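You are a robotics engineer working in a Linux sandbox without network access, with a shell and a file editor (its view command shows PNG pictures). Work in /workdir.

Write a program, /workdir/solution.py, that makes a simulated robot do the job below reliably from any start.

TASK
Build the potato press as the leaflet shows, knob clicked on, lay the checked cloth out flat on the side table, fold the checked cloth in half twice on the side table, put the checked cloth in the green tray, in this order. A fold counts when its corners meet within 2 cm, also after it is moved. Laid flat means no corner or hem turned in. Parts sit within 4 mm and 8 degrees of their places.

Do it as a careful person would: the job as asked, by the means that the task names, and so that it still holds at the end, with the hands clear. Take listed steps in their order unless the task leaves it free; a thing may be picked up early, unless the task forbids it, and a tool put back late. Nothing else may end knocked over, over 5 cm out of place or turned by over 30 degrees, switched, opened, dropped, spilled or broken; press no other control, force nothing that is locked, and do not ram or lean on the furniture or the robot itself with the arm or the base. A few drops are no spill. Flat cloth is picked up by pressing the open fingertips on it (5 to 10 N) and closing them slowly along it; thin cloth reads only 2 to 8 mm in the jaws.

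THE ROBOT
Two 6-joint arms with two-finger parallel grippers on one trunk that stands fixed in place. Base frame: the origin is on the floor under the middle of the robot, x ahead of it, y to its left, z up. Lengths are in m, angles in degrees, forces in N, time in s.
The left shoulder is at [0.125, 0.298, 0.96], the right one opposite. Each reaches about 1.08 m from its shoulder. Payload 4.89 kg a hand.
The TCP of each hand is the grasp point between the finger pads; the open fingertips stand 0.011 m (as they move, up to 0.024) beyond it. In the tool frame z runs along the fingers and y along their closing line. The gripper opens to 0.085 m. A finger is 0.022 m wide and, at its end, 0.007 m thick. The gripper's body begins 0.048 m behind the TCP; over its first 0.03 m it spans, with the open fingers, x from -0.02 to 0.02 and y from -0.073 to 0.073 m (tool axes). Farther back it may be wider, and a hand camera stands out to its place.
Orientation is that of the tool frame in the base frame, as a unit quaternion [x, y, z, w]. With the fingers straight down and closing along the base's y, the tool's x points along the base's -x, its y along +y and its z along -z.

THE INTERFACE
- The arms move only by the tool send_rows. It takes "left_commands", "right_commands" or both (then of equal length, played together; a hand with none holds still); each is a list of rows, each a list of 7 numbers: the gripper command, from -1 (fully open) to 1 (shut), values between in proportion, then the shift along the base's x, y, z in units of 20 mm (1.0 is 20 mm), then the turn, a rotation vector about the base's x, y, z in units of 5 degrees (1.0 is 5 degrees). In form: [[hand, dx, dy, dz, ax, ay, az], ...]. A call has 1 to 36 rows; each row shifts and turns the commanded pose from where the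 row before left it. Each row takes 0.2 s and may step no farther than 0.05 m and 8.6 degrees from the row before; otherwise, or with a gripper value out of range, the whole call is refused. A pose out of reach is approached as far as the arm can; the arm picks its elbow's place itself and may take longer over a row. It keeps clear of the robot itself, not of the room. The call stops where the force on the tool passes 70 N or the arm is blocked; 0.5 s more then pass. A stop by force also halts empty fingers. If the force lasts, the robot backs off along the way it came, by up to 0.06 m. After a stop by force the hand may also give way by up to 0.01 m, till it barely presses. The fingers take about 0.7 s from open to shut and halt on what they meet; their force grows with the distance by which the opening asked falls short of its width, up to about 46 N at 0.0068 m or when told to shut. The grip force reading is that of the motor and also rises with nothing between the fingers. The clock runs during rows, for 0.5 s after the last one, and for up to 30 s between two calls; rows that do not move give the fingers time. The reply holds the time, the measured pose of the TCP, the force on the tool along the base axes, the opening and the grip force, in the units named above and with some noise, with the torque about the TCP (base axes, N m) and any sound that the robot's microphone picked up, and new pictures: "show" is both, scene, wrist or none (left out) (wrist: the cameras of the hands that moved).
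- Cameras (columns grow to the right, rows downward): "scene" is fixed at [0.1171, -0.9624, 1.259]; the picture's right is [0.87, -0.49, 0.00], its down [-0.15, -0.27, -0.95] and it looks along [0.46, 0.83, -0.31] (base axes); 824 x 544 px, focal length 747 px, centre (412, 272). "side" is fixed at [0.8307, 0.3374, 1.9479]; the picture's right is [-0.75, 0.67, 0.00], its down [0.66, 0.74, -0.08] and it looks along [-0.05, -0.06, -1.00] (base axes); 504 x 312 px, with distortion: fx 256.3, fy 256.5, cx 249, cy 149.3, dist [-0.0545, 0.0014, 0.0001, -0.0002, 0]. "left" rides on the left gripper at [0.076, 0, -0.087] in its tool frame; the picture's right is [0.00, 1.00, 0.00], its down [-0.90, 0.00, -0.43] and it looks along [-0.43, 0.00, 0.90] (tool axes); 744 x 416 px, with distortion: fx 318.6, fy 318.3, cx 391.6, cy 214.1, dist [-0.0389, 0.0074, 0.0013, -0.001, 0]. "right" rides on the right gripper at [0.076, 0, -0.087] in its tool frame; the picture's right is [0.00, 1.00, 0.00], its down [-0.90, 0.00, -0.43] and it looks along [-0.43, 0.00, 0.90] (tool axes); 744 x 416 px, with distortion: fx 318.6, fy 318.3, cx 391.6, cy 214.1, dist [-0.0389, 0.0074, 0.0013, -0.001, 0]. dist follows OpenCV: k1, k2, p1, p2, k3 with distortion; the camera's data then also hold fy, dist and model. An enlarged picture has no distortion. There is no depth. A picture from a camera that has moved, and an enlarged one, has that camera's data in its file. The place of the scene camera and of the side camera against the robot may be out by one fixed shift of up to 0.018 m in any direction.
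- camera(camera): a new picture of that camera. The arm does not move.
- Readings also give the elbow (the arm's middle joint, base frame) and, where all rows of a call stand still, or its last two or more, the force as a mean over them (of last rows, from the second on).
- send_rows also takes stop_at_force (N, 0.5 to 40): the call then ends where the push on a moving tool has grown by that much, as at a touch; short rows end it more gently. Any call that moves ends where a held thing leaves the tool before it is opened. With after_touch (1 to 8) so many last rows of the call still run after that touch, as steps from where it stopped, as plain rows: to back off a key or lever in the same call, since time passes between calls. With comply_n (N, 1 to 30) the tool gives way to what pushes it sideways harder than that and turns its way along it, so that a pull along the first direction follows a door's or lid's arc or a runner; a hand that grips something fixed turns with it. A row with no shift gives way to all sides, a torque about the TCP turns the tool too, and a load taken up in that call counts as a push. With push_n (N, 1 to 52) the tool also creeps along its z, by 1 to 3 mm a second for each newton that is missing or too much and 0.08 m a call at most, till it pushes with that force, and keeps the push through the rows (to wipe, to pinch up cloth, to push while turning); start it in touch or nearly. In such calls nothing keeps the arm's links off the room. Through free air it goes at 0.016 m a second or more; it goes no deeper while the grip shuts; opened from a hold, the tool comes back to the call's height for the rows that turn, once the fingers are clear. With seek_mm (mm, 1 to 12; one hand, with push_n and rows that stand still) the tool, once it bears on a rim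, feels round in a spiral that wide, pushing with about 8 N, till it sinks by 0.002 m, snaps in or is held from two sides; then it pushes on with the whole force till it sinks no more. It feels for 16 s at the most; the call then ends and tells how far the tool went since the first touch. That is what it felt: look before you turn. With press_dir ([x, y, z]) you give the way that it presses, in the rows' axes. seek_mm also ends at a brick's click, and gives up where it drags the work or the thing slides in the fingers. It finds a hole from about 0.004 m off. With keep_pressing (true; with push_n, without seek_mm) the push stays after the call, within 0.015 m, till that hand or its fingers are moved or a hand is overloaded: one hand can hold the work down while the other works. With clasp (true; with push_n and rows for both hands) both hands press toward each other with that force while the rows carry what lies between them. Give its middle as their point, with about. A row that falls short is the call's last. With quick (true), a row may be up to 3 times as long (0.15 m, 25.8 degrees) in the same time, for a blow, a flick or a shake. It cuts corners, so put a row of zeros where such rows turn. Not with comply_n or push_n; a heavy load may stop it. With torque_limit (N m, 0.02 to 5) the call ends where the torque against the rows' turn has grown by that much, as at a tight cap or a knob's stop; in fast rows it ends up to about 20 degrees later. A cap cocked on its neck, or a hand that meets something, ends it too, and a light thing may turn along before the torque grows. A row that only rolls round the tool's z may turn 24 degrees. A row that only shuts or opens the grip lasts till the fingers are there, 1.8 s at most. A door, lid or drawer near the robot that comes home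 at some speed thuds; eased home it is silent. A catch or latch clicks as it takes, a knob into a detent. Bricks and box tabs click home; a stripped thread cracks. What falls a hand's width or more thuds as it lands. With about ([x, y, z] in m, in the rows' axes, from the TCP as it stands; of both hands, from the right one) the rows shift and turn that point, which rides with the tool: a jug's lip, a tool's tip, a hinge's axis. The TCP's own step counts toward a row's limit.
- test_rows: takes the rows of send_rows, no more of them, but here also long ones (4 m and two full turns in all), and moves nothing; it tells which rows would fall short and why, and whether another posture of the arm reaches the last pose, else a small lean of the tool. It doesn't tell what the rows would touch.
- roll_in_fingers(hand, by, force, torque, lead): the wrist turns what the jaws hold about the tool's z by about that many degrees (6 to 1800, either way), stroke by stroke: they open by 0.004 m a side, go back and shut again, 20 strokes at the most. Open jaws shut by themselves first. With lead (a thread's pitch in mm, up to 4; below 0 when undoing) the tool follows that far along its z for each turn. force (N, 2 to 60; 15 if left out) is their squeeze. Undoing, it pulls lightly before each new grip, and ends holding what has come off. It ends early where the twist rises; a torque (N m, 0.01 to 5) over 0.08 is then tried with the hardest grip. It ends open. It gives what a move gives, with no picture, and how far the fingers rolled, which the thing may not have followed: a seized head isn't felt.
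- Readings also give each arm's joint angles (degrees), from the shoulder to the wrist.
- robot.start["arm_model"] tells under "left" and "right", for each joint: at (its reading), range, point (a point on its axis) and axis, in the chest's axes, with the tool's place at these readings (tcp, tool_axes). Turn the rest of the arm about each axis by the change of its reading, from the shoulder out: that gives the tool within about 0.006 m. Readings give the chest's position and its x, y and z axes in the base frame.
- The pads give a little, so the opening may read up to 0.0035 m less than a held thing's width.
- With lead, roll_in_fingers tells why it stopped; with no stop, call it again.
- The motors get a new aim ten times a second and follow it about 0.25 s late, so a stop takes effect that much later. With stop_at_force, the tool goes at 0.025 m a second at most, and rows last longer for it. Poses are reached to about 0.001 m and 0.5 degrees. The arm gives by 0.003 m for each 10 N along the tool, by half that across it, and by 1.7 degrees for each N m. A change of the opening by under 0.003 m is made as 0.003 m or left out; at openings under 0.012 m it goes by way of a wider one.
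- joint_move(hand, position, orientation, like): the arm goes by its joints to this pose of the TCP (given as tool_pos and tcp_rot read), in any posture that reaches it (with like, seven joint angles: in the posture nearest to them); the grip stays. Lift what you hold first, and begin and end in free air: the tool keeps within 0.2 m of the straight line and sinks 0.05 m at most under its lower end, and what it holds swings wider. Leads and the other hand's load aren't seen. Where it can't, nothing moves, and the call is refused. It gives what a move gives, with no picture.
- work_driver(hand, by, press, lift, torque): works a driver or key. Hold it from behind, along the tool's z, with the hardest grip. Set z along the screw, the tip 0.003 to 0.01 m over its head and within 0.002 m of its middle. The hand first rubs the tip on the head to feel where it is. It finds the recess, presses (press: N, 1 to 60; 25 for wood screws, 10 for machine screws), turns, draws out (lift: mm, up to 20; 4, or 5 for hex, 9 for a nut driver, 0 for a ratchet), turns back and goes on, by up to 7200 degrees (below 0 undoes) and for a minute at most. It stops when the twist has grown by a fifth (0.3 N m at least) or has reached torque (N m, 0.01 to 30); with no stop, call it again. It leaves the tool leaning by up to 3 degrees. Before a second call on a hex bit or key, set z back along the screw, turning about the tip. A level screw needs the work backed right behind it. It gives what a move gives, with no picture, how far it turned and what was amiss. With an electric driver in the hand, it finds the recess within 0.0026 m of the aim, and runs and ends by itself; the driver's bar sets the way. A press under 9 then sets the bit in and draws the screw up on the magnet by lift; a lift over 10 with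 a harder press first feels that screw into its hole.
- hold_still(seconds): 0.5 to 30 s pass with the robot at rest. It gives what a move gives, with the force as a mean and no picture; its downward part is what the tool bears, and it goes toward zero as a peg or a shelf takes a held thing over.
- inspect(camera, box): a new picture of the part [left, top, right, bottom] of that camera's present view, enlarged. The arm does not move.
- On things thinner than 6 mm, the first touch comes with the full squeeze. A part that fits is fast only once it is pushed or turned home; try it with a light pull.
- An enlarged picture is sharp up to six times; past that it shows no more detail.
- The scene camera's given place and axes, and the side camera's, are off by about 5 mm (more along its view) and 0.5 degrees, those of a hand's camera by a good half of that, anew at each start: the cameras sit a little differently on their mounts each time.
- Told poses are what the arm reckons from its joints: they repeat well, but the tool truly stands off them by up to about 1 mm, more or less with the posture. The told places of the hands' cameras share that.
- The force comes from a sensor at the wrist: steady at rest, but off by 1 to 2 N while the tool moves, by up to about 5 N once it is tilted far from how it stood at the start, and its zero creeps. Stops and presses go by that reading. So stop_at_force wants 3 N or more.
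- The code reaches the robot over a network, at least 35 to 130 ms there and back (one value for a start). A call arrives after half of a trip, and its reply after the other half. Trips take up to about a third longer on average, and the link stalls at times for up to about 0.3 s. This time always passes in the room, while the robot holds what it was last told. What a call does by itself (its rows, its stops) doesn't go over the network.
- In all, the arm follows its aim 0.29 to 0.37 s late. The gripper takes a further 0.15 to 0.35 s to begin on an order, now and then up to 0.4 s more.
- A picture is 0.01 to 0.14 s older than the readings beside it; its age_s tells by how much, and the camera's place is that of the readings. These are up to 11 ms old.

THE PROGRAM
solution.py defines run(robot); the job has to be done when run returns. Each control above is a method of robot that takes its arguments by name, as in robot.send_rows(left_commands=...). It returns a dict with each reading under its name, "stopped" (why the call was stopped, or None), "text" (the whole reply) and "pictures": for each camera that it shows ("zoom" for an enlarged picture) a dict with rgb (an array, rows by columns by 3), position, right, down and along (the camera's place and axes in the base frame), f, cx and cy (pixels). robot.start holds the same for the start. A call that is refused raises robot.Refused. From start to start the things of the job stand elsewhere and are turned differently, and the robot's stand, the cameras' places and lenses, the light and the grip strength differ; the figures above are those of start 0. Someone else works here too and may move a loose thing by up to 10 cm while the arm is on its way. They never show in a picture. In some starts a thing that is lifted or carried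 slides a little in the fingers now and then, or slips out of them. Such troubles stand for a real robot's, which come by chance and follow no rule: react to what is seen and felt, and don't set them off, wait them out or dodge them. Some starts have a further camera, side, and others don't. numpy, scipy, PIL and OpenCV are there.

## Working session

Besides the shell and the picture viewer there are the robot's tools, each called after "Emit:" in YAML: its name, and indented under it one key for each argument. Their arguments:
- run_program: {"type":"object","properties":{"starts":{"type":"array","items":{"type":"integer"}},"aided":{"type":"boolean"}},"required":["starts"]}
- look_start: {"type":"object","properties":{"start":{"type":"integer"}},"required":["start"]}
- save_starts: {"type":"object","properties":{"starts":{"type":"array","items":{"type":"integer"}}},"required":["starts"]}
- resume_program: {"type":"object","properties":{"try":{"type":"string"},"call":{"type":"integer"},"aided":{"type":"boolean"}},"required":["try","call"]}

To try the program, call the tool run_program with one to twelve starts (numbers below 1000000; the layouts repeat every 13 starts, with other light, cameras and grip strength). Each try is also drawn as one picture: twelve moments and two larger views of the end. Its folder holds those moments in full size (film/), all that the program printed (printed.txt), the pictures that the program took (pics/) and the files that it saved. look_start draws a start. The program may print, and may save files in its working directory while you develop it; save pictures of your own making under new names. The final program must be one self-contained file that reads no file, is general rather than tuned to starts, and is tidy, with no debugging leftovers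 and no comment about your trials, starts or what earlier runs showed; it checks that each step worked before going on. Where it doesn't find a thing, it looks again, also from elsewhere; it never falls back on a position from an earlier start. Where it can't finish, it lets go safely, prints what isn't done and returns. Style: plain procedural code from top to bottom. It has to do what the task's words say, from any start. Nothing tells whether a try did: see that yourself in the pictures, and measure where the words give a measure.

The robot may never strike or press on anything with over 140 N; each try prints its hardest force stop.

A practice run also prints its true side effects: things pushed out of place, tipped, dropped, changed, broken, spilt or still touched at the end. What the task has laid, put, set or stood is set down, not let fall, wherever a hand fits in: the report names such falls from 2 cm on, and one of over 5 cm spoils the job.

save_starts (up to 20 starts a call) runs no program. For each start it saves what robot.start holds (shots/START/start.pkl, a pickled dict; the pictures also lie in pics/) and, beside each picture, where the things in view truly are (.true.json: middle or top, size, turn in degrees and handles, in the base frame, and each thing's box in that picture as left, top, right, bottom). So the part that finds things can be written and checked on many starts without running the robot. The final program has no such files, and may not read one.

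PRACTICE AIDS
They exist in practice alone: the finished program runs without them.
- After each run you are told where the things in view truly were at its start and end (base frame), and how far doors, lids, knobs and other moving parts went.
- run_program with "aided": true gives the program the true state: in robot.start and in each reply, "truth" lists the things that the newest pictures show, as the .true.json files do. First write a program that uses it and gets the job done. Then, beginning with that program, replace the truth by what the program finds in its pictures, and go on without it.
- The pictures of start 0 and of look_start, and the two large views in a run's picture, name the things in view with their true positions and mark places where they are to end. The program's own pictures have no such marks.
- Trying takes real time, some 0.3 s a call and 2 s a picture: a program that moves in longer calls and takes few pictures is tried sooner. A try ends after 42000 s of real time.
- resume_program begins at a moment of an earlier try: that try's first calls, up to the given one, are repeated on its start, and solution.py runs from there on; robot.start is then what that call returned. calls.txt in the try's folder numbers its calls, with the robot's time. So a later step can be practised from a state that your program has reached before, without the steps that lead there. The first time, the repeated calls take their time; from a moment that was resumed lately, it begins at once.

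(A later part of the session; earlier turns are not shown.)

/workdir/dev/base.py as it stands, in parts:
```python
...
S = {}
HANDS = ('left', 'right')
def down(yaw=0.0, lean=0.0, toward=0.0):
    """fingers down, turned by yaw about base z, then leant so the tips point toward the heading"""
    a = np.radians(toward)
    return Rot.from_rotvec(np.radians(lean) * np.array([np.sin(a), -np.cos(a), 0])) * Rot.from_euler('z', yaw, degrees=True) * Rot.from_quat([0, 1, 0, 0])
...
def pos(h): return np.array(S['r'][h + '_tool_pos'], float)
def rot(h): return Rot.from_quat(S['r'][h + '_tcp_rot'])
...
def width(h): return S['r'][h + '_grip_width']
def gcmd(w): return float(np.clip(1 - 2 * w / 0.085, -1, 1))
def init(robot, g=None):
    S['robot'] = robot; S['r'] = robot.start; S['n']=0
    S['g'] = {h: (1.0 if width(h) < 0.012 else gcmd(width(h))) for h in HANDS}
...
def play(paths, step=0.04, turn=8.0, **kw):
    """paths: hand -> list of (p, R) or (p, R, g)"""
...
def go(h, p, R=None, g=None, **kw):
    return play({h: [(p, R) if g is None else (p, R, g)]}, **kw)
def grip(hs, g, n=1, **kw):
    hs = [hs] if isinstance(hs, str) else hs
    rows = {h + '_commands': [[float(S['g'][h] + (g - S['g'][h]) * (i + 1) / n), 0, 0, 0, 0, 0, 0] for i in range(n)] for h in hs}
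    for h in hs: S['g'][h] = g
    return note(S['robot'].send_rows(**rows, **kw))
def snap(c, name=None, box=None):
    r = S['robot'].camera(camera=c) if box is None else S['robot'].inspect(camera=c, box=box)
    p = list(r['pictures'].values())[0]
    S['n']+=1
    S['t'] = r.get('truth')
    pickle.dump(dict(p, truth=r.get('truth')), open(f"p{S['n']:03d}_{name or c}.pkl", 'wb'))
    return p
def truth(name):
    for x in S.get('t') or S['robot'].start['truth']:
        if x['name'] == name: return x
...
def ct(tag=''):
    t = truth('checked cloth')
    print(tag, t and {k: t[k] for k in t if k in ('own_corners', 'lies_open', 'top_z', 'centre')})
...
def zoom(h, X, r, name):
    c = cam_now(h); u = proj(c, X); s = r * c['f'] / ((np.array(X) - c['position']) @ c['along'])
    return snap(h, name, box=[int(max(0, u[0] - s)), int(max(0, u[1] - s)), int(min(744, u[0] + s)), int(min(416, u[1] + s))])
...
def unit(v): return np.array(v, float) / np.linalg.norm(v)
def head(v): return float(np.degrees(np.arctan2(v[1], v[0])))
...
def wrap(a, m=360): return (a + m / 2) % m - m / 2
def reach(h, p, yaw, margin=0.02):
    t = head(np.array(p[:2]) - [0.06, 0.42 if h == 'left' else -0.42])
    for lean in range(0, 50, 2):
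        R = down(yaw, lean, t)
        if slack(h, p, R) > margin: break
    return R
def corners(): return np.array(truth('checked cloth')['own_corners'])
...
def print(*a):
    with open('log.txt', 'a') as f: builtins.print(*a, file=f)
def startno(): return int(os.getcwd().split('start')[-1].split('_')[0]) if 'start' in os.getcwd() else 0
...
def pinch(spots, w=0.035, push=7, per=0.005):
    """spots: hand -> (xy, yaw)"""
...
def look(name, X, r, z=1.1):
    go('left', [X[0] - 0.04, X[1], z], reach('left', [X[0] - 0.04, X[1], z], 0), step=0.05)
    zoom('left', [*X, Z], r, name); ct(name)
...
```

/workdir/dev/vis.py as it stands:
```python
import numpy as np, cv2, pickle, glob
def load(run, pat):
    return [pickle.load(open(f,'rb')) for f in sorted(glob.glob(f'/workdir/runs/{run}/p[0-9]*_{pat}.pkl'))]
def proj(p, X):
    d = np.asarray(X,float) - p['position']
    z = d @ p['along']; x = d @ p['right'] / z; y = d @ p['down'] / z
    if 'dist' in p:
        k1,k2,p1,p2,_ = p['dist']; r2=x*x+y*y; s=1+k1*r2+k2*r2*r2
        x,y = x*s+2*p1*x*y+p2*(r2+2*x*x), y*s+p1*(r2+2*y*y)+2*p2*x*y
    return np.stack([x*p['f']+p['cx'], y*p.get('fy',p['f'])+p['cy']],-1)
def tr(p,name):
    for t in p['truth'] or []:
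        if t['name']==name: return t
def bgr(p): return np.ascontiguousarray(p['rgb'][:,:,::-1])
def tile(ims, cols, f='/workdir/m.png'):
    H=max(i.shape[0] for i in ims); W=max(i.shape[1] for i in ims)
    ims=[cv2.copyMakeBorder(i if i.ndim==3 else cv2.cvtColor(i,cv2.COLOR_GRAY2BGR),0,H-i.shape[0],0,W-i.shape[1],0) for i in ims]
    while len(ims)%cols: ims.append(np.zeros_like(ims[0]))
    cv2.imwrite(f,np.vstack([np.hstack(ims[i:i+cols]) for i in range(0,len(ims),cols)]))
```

View /workdir/m.png

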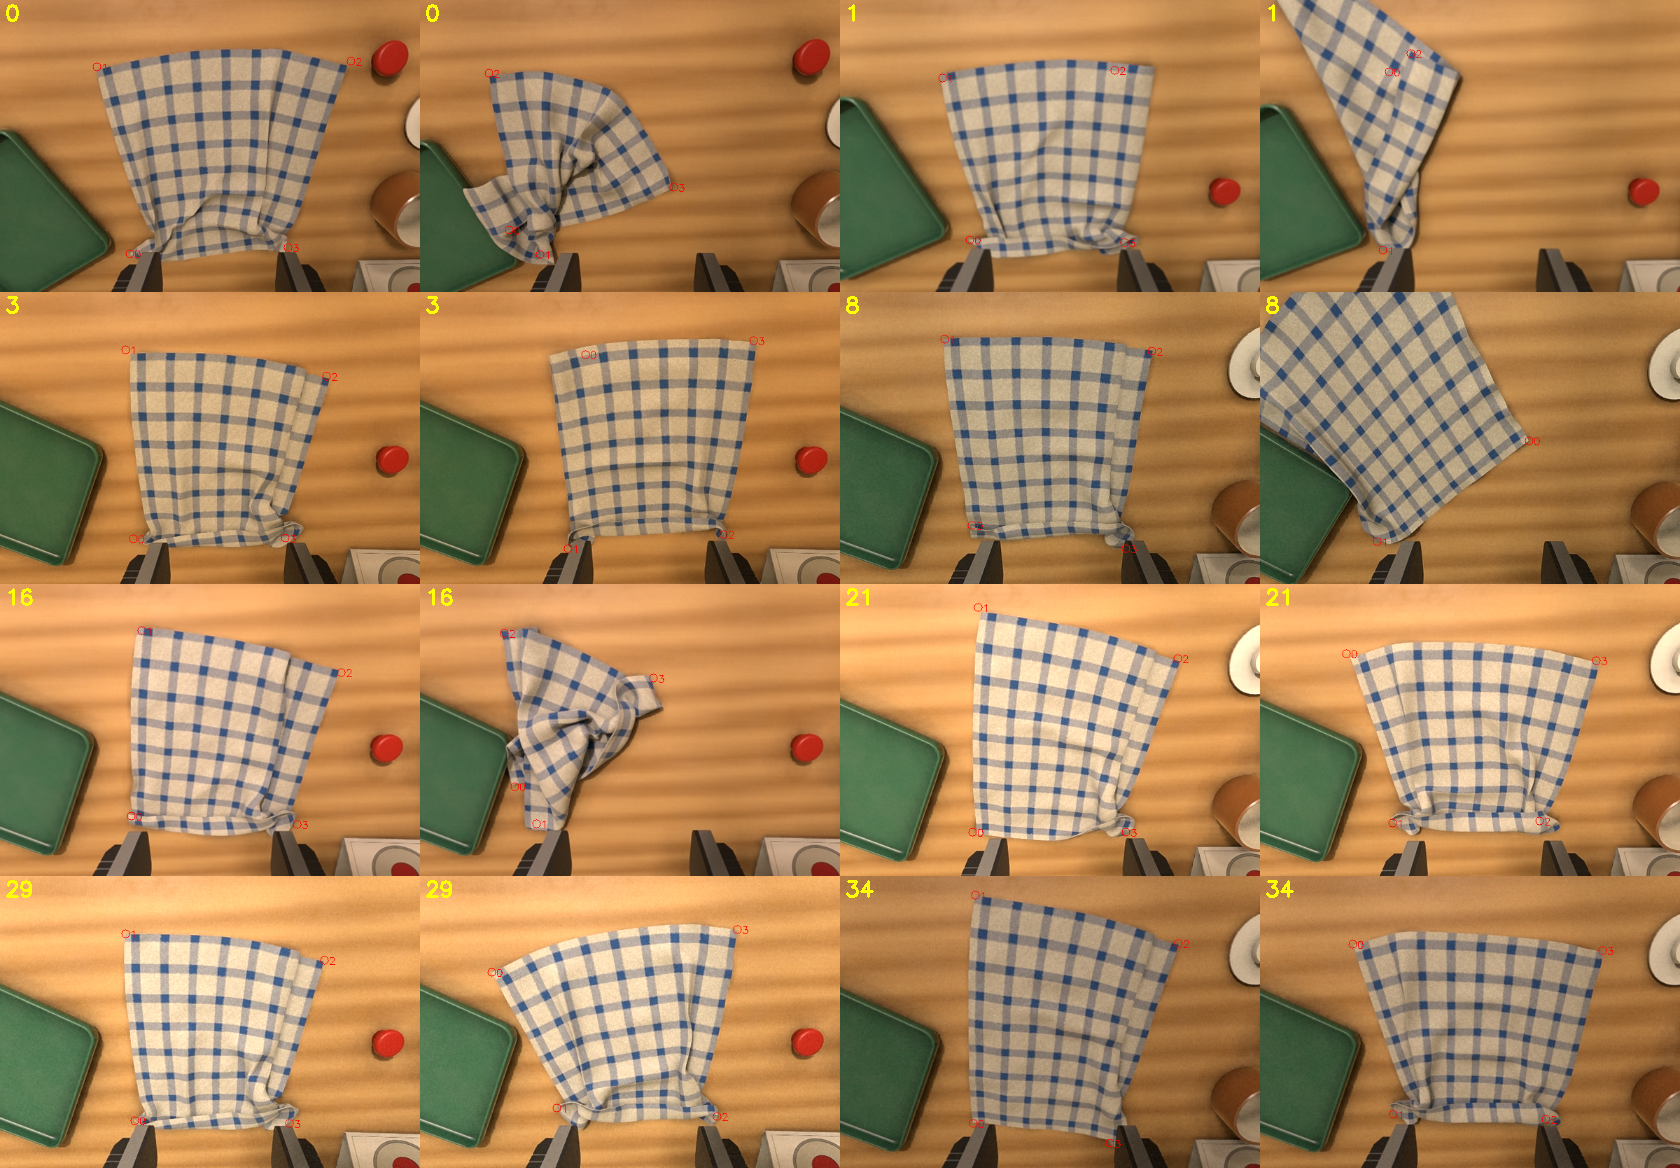

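```bash
cd /workdir
cat > dev/e6.py <<'EOF'
VAR = [(0.035, -0.005), (0.045, -0.012), (0.045, -0.002), (0.035, 0.008), (0.055, -0.012), (0.045, 0.008)]
def release(hs, u, comb):
    grip(hs, gcmd(0.04), 1)
    if comb:
        return {h: [(pos(h) + [*(0.03 * u), 0], None), (pos(h) + [*(0.04 * u), 0.015], None), (pos(h) + [*(0.02 * u), 0.06], None)] for h in hs}
    return {h: [(pos(h) + [0, 0, 0.01], None), (pos(h) + [0, 0, 0.025], None), (pos(h) + [0, 0, 0.06], None)] for h in hs}
def edge_pinch(find, vi, tag):
    """find() -> hand -> (point on hem, inward dir)"""
    done = {}
    for k in range(3):
        w, o = VAR[(vi + 2 * k) % len(VAR)]
        f = {h: v for h, v in find().items() if h not in done}
        spots = {h: (p + (o + w / 2) * d, wrap(head(d) + 90 - (10 if h == 'left' else -10), 180) + (10 if h == 'left' else -10)) for h, (p, d) in f.items()}
        pinch(spots, w)
        play({h: [(pos(h) + [0, 0, 0.015], None)] for h in spots}, step=0.015)
        for h in spots:
            snap(h, 'pinched'); c = corners(); i = np.argmin(np.linalg.norm(c - pos(h), axis=1))
            ok = 0.0009 < width(h) < 0.0062
            print('TRIAL', tag, h, w, o, 'corner', i, 'ok', ok, width(h), S['r'][h + '_grip_force'], 'tip', (rot(h).inv().apply(c[i] - pos(h))).round(3))
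            if ok: done[h] = (o + w, f[h][1])
            else:
                grip(h, gcmd(0.04)); go(h, pos(h) + [0, 0, 0.05]); snap(h, 'miss')
        if len(done) == len(find()): return done
def near_corners():
    c = corners(); o = np.argsort(c[:,0]); near = sorted(o[:2], key=lambda i: -c[i,1])
    out = {}
    for h, i, j in ((HANDS[0], *near), (HANDS[1], *near[::-1])):
        v = unit((c[j] - c[i])[:2]); u = np.array([-v[1], v[0]]); u *= np.sign(u[0])
        out[h] = (c[i,:2] + 0.013 * v, u)
    return out
def lay2(yl, yr, yc, xe, comb, s0):
    a, b = pos('left') + [-0.03, 0.0, 0.15], pos('right') + [-0.03, -0.02, 0.15]
    play({'left': [(a, reach('left', a, yl)), ([0.62, yc + s0, 1.1], down(yl)), ([0.54, yc + s0, 1.08], down(yl))],
          'right': [(b, reach('right', b, yr)), ([0.62, yc - s0, 1.1], reach('right', [0.62, yc - s0, 1.1], yr)), ([0.54, yc - s0, 1.08], down(yr))]}, step=0.05)
    play({h: [(pos(h) + [0, s * (0.17 - s0), 0], None)] for h, s in (('left', 1), ('right', -1))}, step=0.005, stop_at_force=3)
    print('span', pos('left')[1] - pos('right')[1], width('left'), width('right'))
    half = min(0.16, (pos('left')[1] - pos('right')[1]) / 2 - 0.005)
    paths = {}
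    for h, s, yaw in (('left', 1, yl), ('right', -1, yr)):
        y = yc + s * half
        R = reach(h, [xe, y, 0.78], yaw)
        tip = lambda x, z: np.array([x, y, z]) - 0.024 * R.apply([0,0,1])
        paths[h] = [([0.55, y, 0.88], None), ([0.65, y, 0.80], None), (tip(xe-0.02, Z+0.015), R), (tip(xe, Z+0.007), R)]
    play(paths, step=0.05)
    snap('left', 'laid'); ct('laid')
    p = release(HANDS, np.array([1, 0]), comb)
    for h in HANDS: p[h].append(([0.79, yc, 1.1] if h == 'left' else [0.55, -0.28, 1.0], down(0)))
    play(p, step=0.05)
    zoom('left', [0.79, yc, Z], 0.21, 'flat'); ct('flat')
def fold(goal, H, u, comb):
    paths = {}
    for h in goal:
        a = (pos(h) + 0.024 * rot(h).apply([0,0,1]))[:2]; b = goal[h]; paths[h] = []
        yaw = head(rot(h).apply([-1,0,0]))
        for t in np.linspace(0, np.pi, 9)[1:]:
            x = a + (b - a) * (1 - np.cos(t)) / 2; z = Z + 0.009 + H * np.sin(t)
            R = reach(h, [*x, z + 0.024], yaw)
            paths[h].append((np.array([*x, z]) - 0.024 * R.apply([0,0,1]), R))
    play(paths, step=0.04)
    snap('left', 'held'); ct('held')
    p = release(list(goal), u, comb)
    if 'right' in p:
        p['right'].append(([0.55, -0.28, 1.0], down(0))); p['left'].append((pos('left') + [-0.1, -0.1, 0.2], down(0)))
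    play(p, step=0.05)
def run(robot):
    init(robot)
    L = startno(); idx = [0,1,3,8,13,14,16,21,26,27,29,34].index(L)
    vi = idx % 6; comb = idx >= 6
    print('start', L, VAR[vi], 'comb', comb)
    c = corners(); m = np.array(truth('checked cloth')['centre'])
    tr = truth('cloth tray'); a = np.radians(tr['yaw'] % 90); ty = tr['top'][1] + 0.115 * (np.cos(a) + np.sin(a)) - 0.008
    yc = ty + 0.012 + 0.165
    d = unit((m - c[3])[:2]); yl = wrap(head(d) + 90, 180); relL = head(d) - yl
    p = c[3,:2] + 0.016 * d
    play({'left': [([p[0]-0.05, p[1], 0.95], down(yl), gcmd(0.045))], 'right': [([0.6,0.0,1.0], down(20))]}, step=0.05)
    d = unit((m - c[0])[:2] * [1, 0.5]); yr = 0.5 * (head(d) + 35)
    pinch({'left': (p, yl)}, 0.04)
    pinch({'right': (c[0,:2] + 0.015 * d, yr)}, 0.04)
    lay2(wrap(-70 - relL), 50, yc, 0.95, False, 0.11)
    if truth('checked cloth')['lies_open'] < 0.55: return
    got = edge_pinch(near_corners, vi, 'lay')
    if not got: return
    lay2(90, -90, yc, 0.965 - got['left'][0], comb, 0.135)
    if truth('checked cloth')['lies_open'] < 0.8: return
    c = corners(); o = np.argsort(c[:,0]); near = sorted(o[:2], key=lambda i: -c[i,1]); far = sorted(o[2:], key=lambda i: -c[i,1])
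    print('sides', np.linalg.norm(c - np.roll(c, 1, 0), axis=1))
    u = unit((c[far].mean(0) - c[near].mean(0))[:2]); v = np.array([-u[1], u[0]])
    got = edge_pinch(near_corners, vi, 'fold1')
    if not got: return
    fold({h: c[far[i], :2] - s * 0.013 * v - (got[h][0] - 0.008) * u for i, (h, s) in enumerate((('left', 1), ('right', -1)))}, 0.07, u, comb)
    look('fold1', (0.87, yc), 0.13)
    c1 = corners(); print('GAPS1', ((c1[near] - c1[far])[:, :2] @ np.array([u, v]).T).round(3).tolist(), 'farmoved', (c1[far] - c[far])[:, :2].round(3).tolist())
    c = c1; l = c[far[0], :2]; r = c[far[1], :2]; v = unit(l - r); u = np.array([v[1], -v[0]])
    got = edge_pinch(lambda: {'left': (corners()[far[0], :2] - 0.075 * u, -v)}, vi, 'fold2')
    if not got: return
    fold({'left': r - 0.075 * u + (got['left'][0] - 0.008) * v}, 0.07, -v, comb)
    look('fold2', (0.87, yc - 0.07), 0.12)
    c = corners(); print('GAPS2', ((c - c[far[1]])[[near[1], near[0], far[0]], :2] @ np.array([u, v]).T).round(3).tolist(), c[:,2])
EOF
cat dev/base.py dev/e6.py > solution.py
```

```text
(no output)
```

Emit:
run_program:
  starts: [0,1,3,8,13,14,16,21,26,27,29,34]
  aided: true

```text
start 0: the program ran to its end; ended at 94 s after 45 calls; force stops 0; side effects: none; picture: runs/007_start0/film.png
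truly, at the start (base frame, m): press beaker middle [0.871, 0.436, 0.777], turned 27.0 degrees; press sieve middle [0.883, 0.665, 0.775], turned -50.0 degrees; press plunger middle [0.741, 0.639, 0.789], turned 76.0 degrees; guide lid middle [0.746, 0.454, 0.751], turned -90.0 degrees; press knob middle [0.671, 0.362, 0.755], turned -75.0 degrees; checked cloth middle [0.858, 0.165, 0.759], its own corners [[0.773, 0.204, 0.749], [0.833, 0.106, 0.741], [0.955, 0.112, 0.741], [0.897, 0.312, 0.741]], 28% lying open; side table top [0.895, 0.2, 0.74], turned -90.0 degrees; cloth tray top [0.909, -0.182, 0.744], turned -58.0 degrees
truly, at the end (base frame, m): press beaker middle [0.871, 0.436, 0.777], turned 27.0 degrees; press sieve middle [0.883, 0.665, 0.775], turned -50.0 degrees; press plunger middle [0.741, 0.639, 0.789], turned 76.0 degrees; guide lid middle [0.746, 0.454, 0.751], turned -90.0 degrees; press knob middle [0.671, 0.362, 0.755], turned -75.0 degrees; checked cloth middle [0.878, 0.099, 0.744], its own corners [[0.936, 0.033, 0.75], [0.936, 0.038, 0.741], [0.979, 0.267, 0.744], [0.916, 0.083, 0.743]], 35% lying open; side table top [0.895, 0.2, 0.74], turned -90.0 degrees; cloth tray top [0.909, -0.182, 0.744], turned -58.0 degrees; green tray middle [0.909, -0.182, 0.752], turned -58.0 degrees

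start 1: the program ran to its end; ended at 138 s after 59 calls; force stops 0; side effects: none; picture: runs/007_start1/film.png
truly, at the start (base frame, m): press beaker middle [0.867, 0.509, 0.777], turned 35.0 degrees; press sieve middle [0.884, 0.685, 0.775], turned -173.0 degrees; press plunger middle [0.764, 0.662, 0.789], turned 48.0 degrees; guide lid middle [0.738, 0.516, 0.751], turned -85.0 degrees; press knob middle [0.851, 0.386, 0.755], turned 57.0 degrees; checked cloth middle [0.905, 0.208, 0.76], its own corners [[0.807, 0.223, 0.75], [0.872, 0.165, 0.741], [0.994, 0.139, 0.741], [0.984, 0.364, 0.747]], 32% lying open; cloth tray top [0.868, -0.178, 0.744], turned -65.0 degrees; green tray middle [0.868, -0.178, 0.752], turned -65.0 degrees
truly, at the end (base frame, m): press beaker middle [0.867, 0.509, 0.777], turned 35.0 degrees; press sieve middle [0.884, 0.685, 0.775], turned -173.0 degrees; press plunger middle [0.764, 0.662, 0.789], turned 48.0 degrees; guide lid middle [0.738, 0.516, 0.751], turned -85.0 degrees; press knob middle [0.851, 0.386, 0.755], turned 57.0 degrees; checked cloth middle [0.881, 0.101, 0.75], its own corners [[0.921, 0.01, 0.76], [0.934, 0.02, 0.745], [0.938, 0.187, 0.743], [0.879, 0.029, 0.761]], 25% lying open; side table top [0.895, 0.2, 0.74], turned -90.0 degrees; cloth tray top [0.869, -0.179, 0.744], turned -66.0 degrees; green tray middle [0.869, -0.179, 0.752], turned -66.0 degrees

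start 3: the program ran to its end; ended at 129 s after 52 calls; force stops 0; side effects: none; picture: runs/007_start3/film.png
truly, at the start (base frame, m): press beaker middle [0.817, 0.53, 0.777], turned 169.0 degrees; press sieve middle [0.876, 0.699, 0.775], turned 37.0 degrees; press plunger middle [0.726, 0.694, 0.789], turned 96.0 degrees; guide lid middle [0.646, 0.539, 0.751], turned -51.0 degrees; press knob middle [0.812, 0.414, 0.755], turned -63.0 degrees; checked cloth middle [0.887, 0.206, 0.762], its own corners [[0.796, 0.22, 0.749], [0.854, 0.148, 0.741], [0.96, 0.128, 0.741], [0.965, 0.355, 0.762]], 29% lying open; cloth tray top [0.848, -0.153, 0.744], turned -117.0 degrees; green tray middle [0.848, -0.153, 0.752], turned -117.0 degrees
truly, at the end (base frame, m): press beaker middle [0.817, 0.53, 0.777], turned 169.0 degrees; press sieve middle [0.876, 0.699, 0.775], turned 37.0 degrees; press plunger middle [0.726, 0.694, 0.789], turned 96.0 degrees; guide lid middle [0.646, 0.539, 0.751], turned -51.0 degrees; press knob middle [0.812, 0.414, 0.755], turned -63.0 degrees; checked cloth middle [0.849, 0.141, 0.748], its own corners [[0.885, 0.056, 0.76], [0.887, 0.061, 0.744], [0.844, 0.152, 0.748], [0.872, 0.163, 0.764]], 23% lying open; side table top [0.895, 0.2, 0.74], turned -90.0 degrees; cloth tray top [0.848, -0.153, 0.744], turned -117.0 degrees; green tray middle [0.848, -0.153, 0.752], turned -117.0 degrees

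start 8: the program ran to its end; ended at 113 s after 52 calls; force stops 0; side effects: none; picture: runs/007_start8/film.png
truly, at the start (base frame, m): press beaker middle [0.9, 0.45, 0.777], turned -45.0 degrees; press sieve middle [0.899, 0.63, 0.775], turned -164.0 degrees; press plunger middle [0.696, 0.642, 0.789], turned 173.0 degrees; guide lid middle [0.69, 0.422, 0.751], turned 70.0 degrees; press knob middle [0.789, 0.468, 0.755], turned 10.0 degrees; checked cloth middle [0.862, 0.168, 0.761], its own corners [[0.777, 0.213, 0.752], [0.827, 0.123, 0.741], [0.923, 0.07, 0.741], [0.964, 0.298, 0.741]], 30% lying open; side table top [0.895, 0.2, 0.74], turned -90.0 degrees; cloth tray top [0.858, -0.165, 0.744], turned -116.0 degrees; door lever middle [0.489, 0.972, 1.021], turned to -0.0 degrees (shut 0.0, open 40.0)
truly, at the end (base frame, m): press beaker middle [0.9, 0.45, 0.777], turned -45.0 degrees; press sieve middle [0.899, 0.63, 0.775], turned -164.0 degrees; press plunger middle [0.696, 0.642, 0.789], turned 173.0 degrees; guide lid middle [0.69, 0.422, 0.751], turned 70.0 degrees; press knob middle [0.789, 0.468, 0.755], turned 10.0 degrees; checked cloth middle [0.83, 0.079, 0.747], its own corners [[0.829, -0.021, 0.745], [0.89, -0.005, 0.743], [0.801, 0.129, 0.757], [0.787, 0.073, 0.769]], 24% lying open; side table top [0.895, 0.2, 0.74], turned -90.0 degrees; cloth tray top [0.896, -0.178, 0.744], turned -130.0 degrees; green tray middle [0.896, -0.178, 0.752], turned -130.0 degrees
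truly, parts that move: door lever turns from 0 (shut) to 40 (open) degrees: -0 at the start, -0 to -0 on the way, -0 at the end

start 13: the program ran to its end; ended at 142 s after 59 calls; force stops 0; side effects: none; picture: runs/007_start13/film.png
truly, at the start (base frame, m): press beaker middle [0.871, 0.436, 0.777], turned 27.0 degrees; press sieve middle [0.883, 0.665, 0.775], turned -50.0 degrees; press plunger middle [0.741, 0.639, 0.789], turned 76.0 degrees; guide lid middle [0.746, 0.454, 0.751], turned -90.0 degrees; press knob middle [0.671, 0.362, 0.755], turned -75.0 degrees; checked cloth middle [0.858, 0.165, 0.759], its own corners [[0.773, 0.204, 0.749], [0.833, 0.106, 0.741], [0.955, 0.112, 0.741], [0.897, 0.312, 0.741]], 28% lying open; cloth tray top [0.909, -0.182, 0.744], turned -58.0 degrees
truly, at the end (base frame, m): press beaker middle [0.871, 0.436, 0.777], turned 27.0 degrees; press sieve middle [0.883, 0.665, 0.775], turned -50.0 degrees; press plunger middle [0.741, 0.639, 0.789], turned 76.0 degrees; guide lid middle [0.746, 0.454, 0.751], turned -90.0 degrees; press knob middle [0.666, 0.363, 0.755], turned -74.0 degrees; checked cloth middle [0.883, 0.087, 0.748], its own corners [[0.978, 0.055, 0.741], [0.929, 0.036, 0.743], [0.971, 0.166, 0.741], [0.869, 0.093, 0.774]], 27% lying open; side table top [0.895, 0.2, 0.74], turned -90.0 degrees; cloth tray top [0.909, -0.182, 0.744], turned -58.0 degrees; green tray middle [0.909, -0.182, 0.752], turned -58.0 degrees

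start 14: the program ran to its end; ended at 77 s after 24 calls; force stops 0; side effects: none; picture: runs/007_start14/film.png
truly, at the start (base frame, m): press beaker middle [0.868, 0.509, 0.777], turned 35.0 degrees; press sieve middle [0.884, 0.684, 0.775], turned -173.0 degrees; press plunger middle [0.764, 0.662, 0.789], turned 48.0 degrees; guide lid middle [0.738, 0.516, 0.751], turned -85.0 degrees; press knob middle [0.851, 0.386, 0.755], turned 57.0 degrees; checked cloth middle [0.905, 0.207, 0.76], its own corners [[0.807, 0.223, 0.75], [0.872, 0.164, 0.741], [0.994, 0.139, 0.741], [0.984, 0.364, 0.747]], 32% lying open; side table top [0.895, 0.2, 0.74], turned -90.0 degrees; cloth tray top [0.868, -0.178, 0.744], turned -65.0 degrees; door lever middle [0.489, 0.972, 1.021], turned to -0.0 degrees (shut 0.0, open 40.0)
truly, at the end (base frame, m): press beaker middle [0.868, 0.509, 0.777], turned 35.0 degrees; press sieve middle [0.884, 0.684, 0.775], turned -173.0 degrees; press plunger middle [0.764, 0.662, 0.789], turned 48.0 degrees; guide lid middle [0.738, 0.516, 0.751], turned -85.0 degrees; press knob middle [0.851, 0.386, 0.755], turned 57.0 degrees; checked cloth middle [0.804, 0.078, 0.744], its own corners [[0.654, -0.011, 0.741], [0.879, 0.023, 0.744], [0.869, 0.237, 0.742], [0.647, 0.225, 0.741]], 67% lying open; side table top [0.895, 0.2, 0.74], turned -90.0 degrees; cloth tray top [0.868, -0.178, 0.744], turned -65.0 degrees; green tray middle [0.868, -0.178, 0.752], turned -65.0 degrees
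truly, parts that move: door lever turns from 0 (shut) to 40 (open) degrees: -0 at the start, -0 to -0 on the way, -0 at the end

start 16: the program ran to its end; ended at 102 s after 45 calls; force stops 0; side effects: none; picture: runs/007_start16/film.png
truly, at the start (base frame, m): press beaker middle [0.817, 0.53, 0.777], turned 169.0 degrees; press sieve middle [0.876, 0.699, 0.775], turned 37.0 degrees; press plunger middle [0.726, 0.694, 0.789], turned 96.0 degrees; guide lid middle [0.646, 0.539, 0.751], turned -51.0 degrees; press knob middle [0.812, 0.414, 0.755], turned -63.0 degrees; checked cloth middle [0.887, 0.206, 0.762], its own corners [[0.796, 0.22, 0.749], [0.854, 0.148, 0.741], [0.96, 0.128, 0.741], [0.965, 0.355, 0.762]], 29% lying open; side table top [0.895, 0.2, 0.74], turned -90.0 degrees; cloth tray top [0.848, -0.153, 0.744], turned -117.0 degrees; door lever middle [0.489, 0.972, 1.021], turned to -0.0 degrees (shut 0.0, open 40.0)
truly, at the end (base frame, m): press beaker middle [0.817, 0.53, 0.777], turned 169.0 degrees; press sieve middle [0.876, 0.699, 0.775], turned 37.0 degrees; press plunger middle [0.726, 0.694, 0.789], turned 96.0 degrees; guide lid middle [0.646, 0.539, 0.751], turned -51.0 degrees; press knob middle [0.812, 0.414, 0.755], turned -63.0 degrees; checked cloth middle [0.893, 0.124, 0.748], its own corners [[0.976, 0.03, 0.751], [0.945, 0.03, 0.747], [0.997, 0.181, 0.741], [0.892, 0.065, 0.746]], 33% lying open; side table top [0.895, 0.2, 0.74], turned -90.0 degrees; cloth tray top [0.848, -0.153, 0.744], turned -117.0 degrees; green tray middle [0.848, -0.153, 0.752], turned -117.0 degrees
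truly, parts that move: door lever turns from 0 (shut) to 40 (open) degrees: -0 at the start, -0 to -0 on the way, -0 at the end

start 21: the program ran to its end; ended at 128 s after 52 calls; force stops 0; side effects: wring cloth is still touched; picture: runs/007_start21/film.png
truly, at the start (base frame, m): press beaker middle [0.9, 0.45, 0.777], turned -45.0 degrees; press sieve middle [0.899, 0.63, 0.775], turned -164.0 degrees; press plunger middle [0.696, 0.642, 0.789], turned 173.0 degrees; guide lid middle [0.69, 0.422, 0.751], turned 70.0 degrees; press knob middle [0.789, 0.468, 0.755], turned 10.0 degrees; checked cloth middle [0.862, 0.168, 0.761], its own corners [[0.777, 0.213, 0.752], [0.827, 0.123, 0.741], [0.923, 0.07, 0.741], [0.964, 0.298, 0.741]], 30% lying open; side table top [0.895, 0.2, 0.74], turned -90.0 degrees; cloth tray top [0.858, -0.165, 0.744], turned -116.0 degrees; green tray middle [0.858, -0.165, 0.752], turned -116.0 degrees
truly, at the end (base frame, m): press beaker middle [0.9, 0.45, 0.777], turned -45.0 degrees; press sieve middle [0.899, 0.63, 0.775], turned -164.0 degrees; press plunger middle [0.696, 0.642, 0.789], turned 173.0 degrees; guide lid middle [0.69, 0.422, 0.751], turned 70.0 degrees; press knob middle [0.789, 0.468, 0.755], turned 10.0 degrees; checked cloth middle [0.88, 0.115, 0.749], its own corners [[0.892, 0.019, 0.761], [0.904, 0.023, 0.742], [1.016, 0.159, 0.741], [0.878, 0.016, 0.745]], 29% lying open; side table top [0.895, 0.2, 0.74], turned -90.0 degrees; cloth tray top [0.858, -0.165, 0.744], turned -116.0 degrees; green tray middle [0.858, -0.165, 0.752], turned -116.0 degrees

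start 26: the program ran to its end; ended at 113 s after 45 calls; force stops 1, the hardest at 82 N; side effects: wring cloth is still touched; picture: runs/007_start26/film.png
truly, at the start (base frame, m): press beaker middle [0.871, 0.436, 0.777], turned 27.0 degrees; press sieve middle [0.883, 0.665, 0.775], turned -50.0 degrees; press plunger middle [0.741, 0.639, 0.789], turned 76.0 degrees; guide lid middle [0.746, 0.454, 0.751], turned -90.0 degrees; press knob middle [0.671, 0.362, 0.755], turned -75.0 degrees; checked cloth middle [0.858, 0.165, 0.759], its own corners [[0.773, 0.204, 0.749], [0.833, 0.106, 0.741], [0.955, 0.112, 0.741], [0.897, 0.312, 0.741]], 28% lying open; side table top [0.895, 0.2, 0.74], turned -90.0 degrees; cloth tray top [0.909, -0.182, 0.744], turned -58.0 degrees
truly, at the end (base frame, m): press beaker middle [0.871, 0.436, 0.777], turned 27.0 degrees; press sieve middle [0.883, 0.665, 0.775], turned -50.0 degrees; press plunger middle [0.741, 0.639, 0.789], turned 76.0 degrees; guide lid middle [0.746, 0.454, 0.751], turned -90.0 degrees; press knob middle [0.667, 0.363, 0.755], turned -74.0 degrees; checked cloth middle [0.918, 0.078, 0.748], its own corners [[0.967, -0.011, 0.782], [0.978, 0.02, 0.743], [0.979, 0.137, 0.764], [0.952, 0.043, 0.759]], 26% lying open; side table top [0.895, 0.2, 0.74], turned -90.0 degrees; cloth tray top [0.909, -0.182, 0.744], turned -58.0 degrees; green tray middle [0.909, -0.182, 0.752], turned -58.0 degrees

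start 27: the program ran to its end; ended at 128 s after 63 calls; force stops 0; side effects: none; picture: runs/007_start27/film.png
truly, at the start (base frame, m): press beaker middle [0.868, 0.509, 0.777], turned 35.0 degrees; press sieve middle [0.884, 0.684, 0.775], turned -173.0 degrees; press plunger middle [0.764, 0.662, 0.789], turned 48.0 degrees; guide lid middle [0.738, 0.516, 0.751], turned -85.0 degrees; press knob middle [0.851, 0.386, 0.755], turned 57.0 degrees; checked cloth middle [0.905, 0.207, 0.76], its own corners [[0.807, 0.223, 0.75], [0.872, 0.164, 0.741], [0.994, 0.139, 0.741], [0.984, 0.364, 0.747]], 32% lying open; side table top [0.895, 0.2, 0.74], turned -90.0 degrees; cloth tray top [0.868, -0.178, 0.744], turned -65.0 degrees
truly, at the end (base frame, m): press beaker middle [0.868, 0.509, 0.777], turned 35.0 degrees; press sieve middle [0.884, 0.684, 0.775], turned -173.0 degrees; press plunger middle [0.764, 0.662, 0.789], turned 48.0 degrees; guide lid middle [0.738, 0.516, 0.751], turned -85.0 degrees; press knob middle [0.851, 0.386, 0.755], turned 57.0 degrees; checked cloth middle [0.838, 0.101, 0.75], its own corners [[0.839, 0.01, 0.751], [0.871, 0.014, 0.743], [0.812, 0.19, 0.766], [0.855, 0.082, 0.772]], 24% lying open; side table top [0.895, 0.2, 0.74], turned -90.0 degrees; cloth tray top [0.868, -0.178, 0.744], turned -65.0 degrees; green tray middle [0.868, -0.178, 0.752], turned -65.0 degrees

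start 29: the program ran to its end; ended at 112 s after 45 calls; force stops 0; side effects: none; picture: runs/007_start29/film.png
truly, at the start (base frame, m): press beaker middle [0.817, 0.53, 0.777], turned 169.0 degrees; press sieve middle [0.876, 0.699, 0.775], turned 37.0 degrees; press plunger middle [0.726, 0.694, 0.789], turned 96.0 degrees; guide lid middle [0.646, 0.539, 0.751], turned -51.0 degrees; press knob middle [0.812, 0.414, 0.755], turned -63.0 degrees; checked cloth middle [0.887, 0.206, 0.762], its own corners [[0.796, 0.22, 0.749], [0.854, 0.148, 0.741], [0.96, 0.128, 0.741], [0.965, 0.355, 0.762]], 29% lying open; side table top [0.895, 0.2, 0.74], turned -90.0 degrees; cloth tray top [0.848, -0.153, 0.744], turned -117.0 degrees; door lever middle [0.489, 0.972, 1.021], turned to -0.0 degrees (shut 0.0, open 40.0); green tray middle [0.848, -0.153, 0.752], turned -117.0 degrees
truly, at the end (base frame, m): press beaker middle [0.817, 0.53, 0.777], turned 169.0 degrees; press sieve middle [0.876, 0.699, 0.775], turned 37.0 degrees; press plunger middle [0.726, 0.694, 0.789], turned 96.0 degrees; guide lid middle [0.646, 0.539, 0.751], turned -51.0 degrees; press knob middle [0.812, 0.414, 0.755], turned -63.0 degrees; checked cloth middle [0.863, 0.187, 0.748], its own corners [[0.918, 0.077, 0.753], [0.897, 0.088, 0.743], [0.855, 0.354, 0.742], [0.884, 0.142, 0.771]], 33% lying open; side table top [0.895, 0.2, 0.74], turned -90.0 degrees; cloth tray top [0.848, -0.153, 0.744], turned -117.0 degrees; green tray middle [0.848, -0.153, 0.752], turned -117.0 degrees
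truly, parts that move: door lever turns from 0 (shut) to 40 (open) degrees: -0 at the start, -0 to -0 on the way, -0 at the end

start 34: the program ran to its end; ended at 102 s after 45 calls; force stops 0; side effects: none; picture: runs/007_start34/film.png
truly, at the start (base frame, m): press beaker middle [0.9, 0.45, 0.777], turned -45.0 degrees; press sieve middle [0.899, 0.63, 0.775], turned -164.0 degrees; press plunger middle [0.696, 0.642, 0.789], turned 173.0 degrees; guide lid middle [0.69, 0.422, 0.751], turned 70.0 degrees; press knob middle [0.789, 0.468, 0.755], turned 10.0 degrees; checked cloth middle [0.862, 0.168, 0.761], its own corners [[0.777, 0.213, 0.752], [0.827, 0.123, 0.741], [0.923, 0.07, 0.741], [0.964, 0.298, 0.741]], 30% lying open; side table top [0.895, 0.2, 0.74], turned -90.0 degrees; cloth tray top [0.858, -0.165, 0.744], turned -116.0 degrees; door lever middle [0.489, 0.972, 1.021], turned to -0.0 degrees (shut 0.0, open 40.0)
truly, at the end (base frame, m): press beaker middle [0.9, 0.45, 0.777], turned -45.0 degrees; press sieve middle [0.899, 0.63, 0.775], turned -164.0 degrees; press plunger middle [0.696, 0.642, 0.789], turned 173.0 degrees; guide lid middle [0.69, 0.422, 0.751], turned 70.0 degrees; press knob middle [0.789, 0.468, 0.755], turned 10.0 degrees; checked cloth middle [0.833, 0.096, 0.748], its own corners [[0.837, 0.004, 0.749], [0.867, 0.003, 0.743], [0.812, 0.174, 0.75], [0.832, 0.055, 0.767]], 24% lying open; side table top [0.895, 0.2, 0.74], turned -90.0 degrees; cloth tray top [0.881, -0.173, 0.744], turned -125.0 degrees; green tray middle [0.881, -0.173, 0.752], turned -125.0 degrees
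truly, parts that move: door lever turns from 0 (shut) to 40 (open) degrees: -0 at the start, -0 to -0 on the way, -0 at the end
```

```bash
cd /workdir; for s in 0 1 3 8 13 14 16 21 26 27 29 34; do grep -E "^(start|TRIAL|span|GAPS|stopped.*(left the|block|70))" runs/007_start$s/log.txt | sed -E 's/TRIAL //; s/corner /c/; s/ok //; s/ tip.*//; s/(span .{5})[0-9]*/\1/; s/stopped stopped in row [0-9]+ \((left|right) hand\): the (.{12}).*/STOP \1 \2/;' | cut -c1-110 | tr '\n' ';'; echo; done; python3 - <<'EOF'
exec(open('/workdir/dev/vis.py').read())
ims=[]
for s in (0,1,3,8,13,16,21,26,29,34):
    row=[load(f'007_start{s}','flat')[1],*load(f'007_start{s}','fold1'),*load(f'007_start{s}','fold2')]
    for p in row:
        im=cv2.convertScaleAbs(bgr(p),alpha=1.3)
        im=cv2.resize(im[:,130:620],None,fx=.62,fy=.62,interpolation=cv2.INTER_AREA); cv2.putText(im,str(s),(5,20),0,0.7,(0,255,255),2)
        ims.append(im)
tile(ims,6)
EOF
```

```text
start 0 (0.035, -0.005) comb False;span 0.258 0.0023 0.0029;lay left 0.035 -0.005 c2 True 0.002 46.4;lay right 0.035 -0.005 c1 True 0.0017 45.4;span 0.240 0.0017 0.0017;fold1 left 0.035 -0.005 c3 True 0.0023 45.9;fold1 right 0.035 -0.005 c0 True 0.0017 45.3;GAPS1 [[-0.013, -0.018], [0.001, -0.005]] farmoved [[0.007, 0.007], [-0.021, 0.003]];fold2 left 0.035 -0.005 c3 True 0.0017 5.0;GAPS2 [[0.001, -0.005], [-0.027, 0.041], [0.004, 0.233]] [0.75  0.741 0.744 0.743];
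start 1 (0.045, -0.012) comb False;span 0.273 0.0024 0.0029;lay left 0.045 -0.012 c2 True 0.0024 45.3;lay right 0.045 -0.012 c1 True 0.0024 46.1;span 0.316 0.0024 0.0024;fold1 left 0.045 -0.012 c3 True 0.0024 45.6;fold1 right 0.045 -0.012 c0 True 0.0024 45.9;GAPS1 [[-0.049, -0.018], [-0.027, -0.01]] farmoved [[-0.008, 0.01], [-0.011, 0.012]];fold2 left 0.045 -0.012 c3 False 0.0073 13.8;fold2 left 0.035 0.008 c3 False 0.0009 45.9;fold2 left 0.045 0.008 c3 True 0.002 45.7;GAPS2 [[-0.012, -0.011], [-0.055, 0.006], [-0.004, 0.167]] [0.76  0.745 0.743 0.761];
start 3 (0.045, -0.002) comb False;span 0.275 0.0025 0.0021;lay left 0.045 -0.002 c2 True 0.0021 39.7;lay right 0.045 -0.002 c1 True 0.0025 40.2;span 0.244 0.0025 0.0025;fold1 left 0.045 -0.002 c3 True 0.0025 40.3;fold1 right 0.045 -0.002 c0 True 0.0025 39.5;GAPS1 [[0.04, 0.002], [0.001, -0.005]] farmoved [[-0.032, 0.011], [-0.011, 0.012]];fold2 left 0.045 -0.002 c2 False 0.0 31.8;fold2 left 0.055 -0.012 c2 True 0.0032 39.9;GAPS2 [[-0.003, -0.005], [-0.004, 0.103], [-0.033, 0.095]] [0.76  0.744 0.748 0.764];
start 8 (0.035, 0.008) comb False;span 0.277 0.0023 0.0015;STOP left held thing l;lay left 0.035 0.008 c2 False 0.0 26.0;lay right 0.035 0.008 c1 True 0.0023 40.9;lay left 0.045 0.008 c2 True 0.0023 41.0;span 0.314 0.0023 0.0023;fold1 left 0.035 0.008 c3 True 0.0019 40.3;fold1 right 0.035 0.008 c0 True 0.0015 40.2;GAPS1 [[-0.054, -0.002], [-0.064, -0.005]] farmoved [[-0.006, 0.004], [-0.007, 0.003]];fold2 left 0.035 0.008 c3 True 0.0019 39.1;GAPS2 [[-0.061, -0.017], [-0.104, 0.076], [-0.091, 0.133]] [0.745 0.743 0.757 0.769];
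start 13 (0.055, -0.012) comb False;span 0.263 0.0023 0.0017;lay left 0.055 -0.012 c2 True 0.0023 41.1;lay right 0.055 -0.012 c1 True 0.0026 14.4;span 0.274 0.0023 0.0023;fold1 left 0.055 -0.012 c3 True 0.0023 40.4;fold1 right 0.055 -0.012 c0 False 0.0112 37.3;fold1 right 0.035 -0.005 c0 True 0.0023 40.8;GAPS1 [[0.022, 0.004], [0.045, 0.019]] farmoved [[-0.031, -0.007], [-0.036, -0.001]];fold2 left 0.055 -0.012 c2 False 0.0069 14.2;fold2 left 0.035 -0.005 c2 True 0.0023 40.9;GAPS2 [[0.048, 0.021], [-0.063, 0.054], [0.035, 0.132]] [0.741 0.743 0.741 0.774];
start 14 (0.045, 0.008) comb False;span 0.271 0.0023 0.0028;lay left 0.045 0.008 c2 True 0.0023 37.8;lay right 0.045 0.008 c1 True 0.0021 38.2;span 0.237 0.0023 0.0021;
start 16 (0.035, -0.005) comb True;span 0.278 0.0024 0.0019;lay left 0.035 -0.005 c2 True 0.0016 40.9;lay right 0.035 -0.005 c1 True 0.0019 40.4;span 0.313 0.0016 0.0019;fold1 left 0.035 -0.005 c3 True 0.0024 40.9;fold1 right 0.035 -0.005 c0 True 0.0024 40.8;GAPS1 [[0.005, -0.0], [0.031, 0.001]] farmoved [[-0.003, 0.006], [-0.003, 0.003]];fold2 left 0.035 -0.005 c3 True 0.0019 41.1;GAPS2 [[0.031, 0.001], [-0.054, 0.034], [0.048, 0.152]] [0.751 0.747 0.741 0.746];
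start 21 (0.045, -0.012) comb True;span 0.281 0.0027 0.0015;lay left 0.045 -0.012 c2 True 0.0019 50.6;lay right 0.045 -0.012 c1 False 0.0091 46.8;lay right 0.035 0.008 c1 True 0.0019 50.9;span 0.310 0.0019 0.0019;fold1 left 0.045 -0.012 c3 True 0.0023 51.3;fold1 right 0.045 -0.012 c0 True 0.0019 50.8;GAPS1 [[-0.04, -0.01], [0.018, -0.002]] farmoved [[0.006, 0.009], [-0.017, 0.004]];fold2 left 0.045 -0.012 c3 True 0.0015 50.8;GAPS2 [[-0.012, -0.005], [-0.025, -0.009], [0.101, 0.144]] [0.761 0.742 0.741 0.745];
start 26 (0.045, -0.002) comb True;span 0.265 0.0027 0.0024;lay left 0.045 -0.002 c2 True 0.0024 38.8;lay right 0.045 -0.002 c1 True 0.0019 39.0;span 0.287 0.0024 0.0019;fold1 left 0.045 -0.002 c3 True 0.0019 38.9;fold1 right 0.045 -0.002 c0 True 0.0019 38.7;GAPS1 [[-0.053, -0.015], [-0.053, -0.001]] farmoved [[0.0, 0.016], [0.032, -0.004]];fold2 left 0.045 -0.002 c3 True 0.0049 38.9;GAPS2 [[-0.01, -0.032], [-0.027, 0.022], [-0.004, 0.117]] [0.782 0.743 0.764 0.759];
start 27 (0.035, 0.008) comb True;span 0.276 0.0023 0.0026;STOP left held thing l;lay left 0.035 0.008 c2 False 0.0 17.5;lay right 0.035 0.008 c1 True 0.0023 37.8;lay left 0.045 0.008 c2 True 0.0023 37.8;span 0.275 0.002 0.0023;STOP left held thing l;fold1 left 0.035 0.008 c3 False 0.0 0.5;fold1 right 0.035 0.008 c0 False 0.0 31.0;fold1 left 0.045 0.008 c3 True 0.0023 37.6;fold1 right 0.045 0.008 c0 True 0.0023 37.9;GAPS1 [[-0.03, -0.001], [-0.031, -0.011]] farmoved [[-0.024, 0.006], [-0.027, 0.005]];fold2 left 0.035 0.008 c3 True 0.002 37.5;GAPS2 [[-0.032, -0.006], [-0.02, 0.067], [-0.068, 0.173]] [0.751 0.743 0.766 0.772];
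start 29 (0.055, -0.012) comb True;span 0.274 0.0022 0.0015;lay left 0.055 -0.012 c2 True 0.0019 45.5;lay right 0.055 -0.012 c1 True 0.0019 46.0;span 0.247 0.0019 0.0019;fold1 left 0.055 -0.012 c3 True 0.0022 45.6;fold1 right 0.055 -0.012 c0 True 0.003 5.4;GAPS1 [[-0.017, -0.032], [0.014, -0.014]] farmoved [[0.033, 0.024], [-0.023, 0.015]];fold2 left 0.055 -0.012 c3 True 0.0019 17.8;GAPS2 [[0.022, -0.009], [-0.019, 0.052], [-0.072, 0.26]] [0.753 0.743 0.742 0.771];
start 34 (0.045, 0.008) comb True;span 0.274 0.002 0.0015;lay left 0.045 0.008 c2 True 0.0029 7.1;lay right 0.045 0.008 c1 True 0.0024 51.7;span 0.316 0.0029 0.0024;fold1 left 0.045 0.008 c3 True 0.002 51.6;fold1 right 0.045 0.008 c0 True 0.0024 52.0;GAPS1 [[-0.036, -0.011], [-0.031, -0.003]] farmoved [[-0.01, 0.0], [-0.027, 0.001]];fold2 left 0.045 0.008 c3 True 0.002 51.8;GAPS2 [[-0.03, -0.0], [-0.037, 0.051], [-0.061, 0.169]] [0.749 0.743 0.75  0.767];
```

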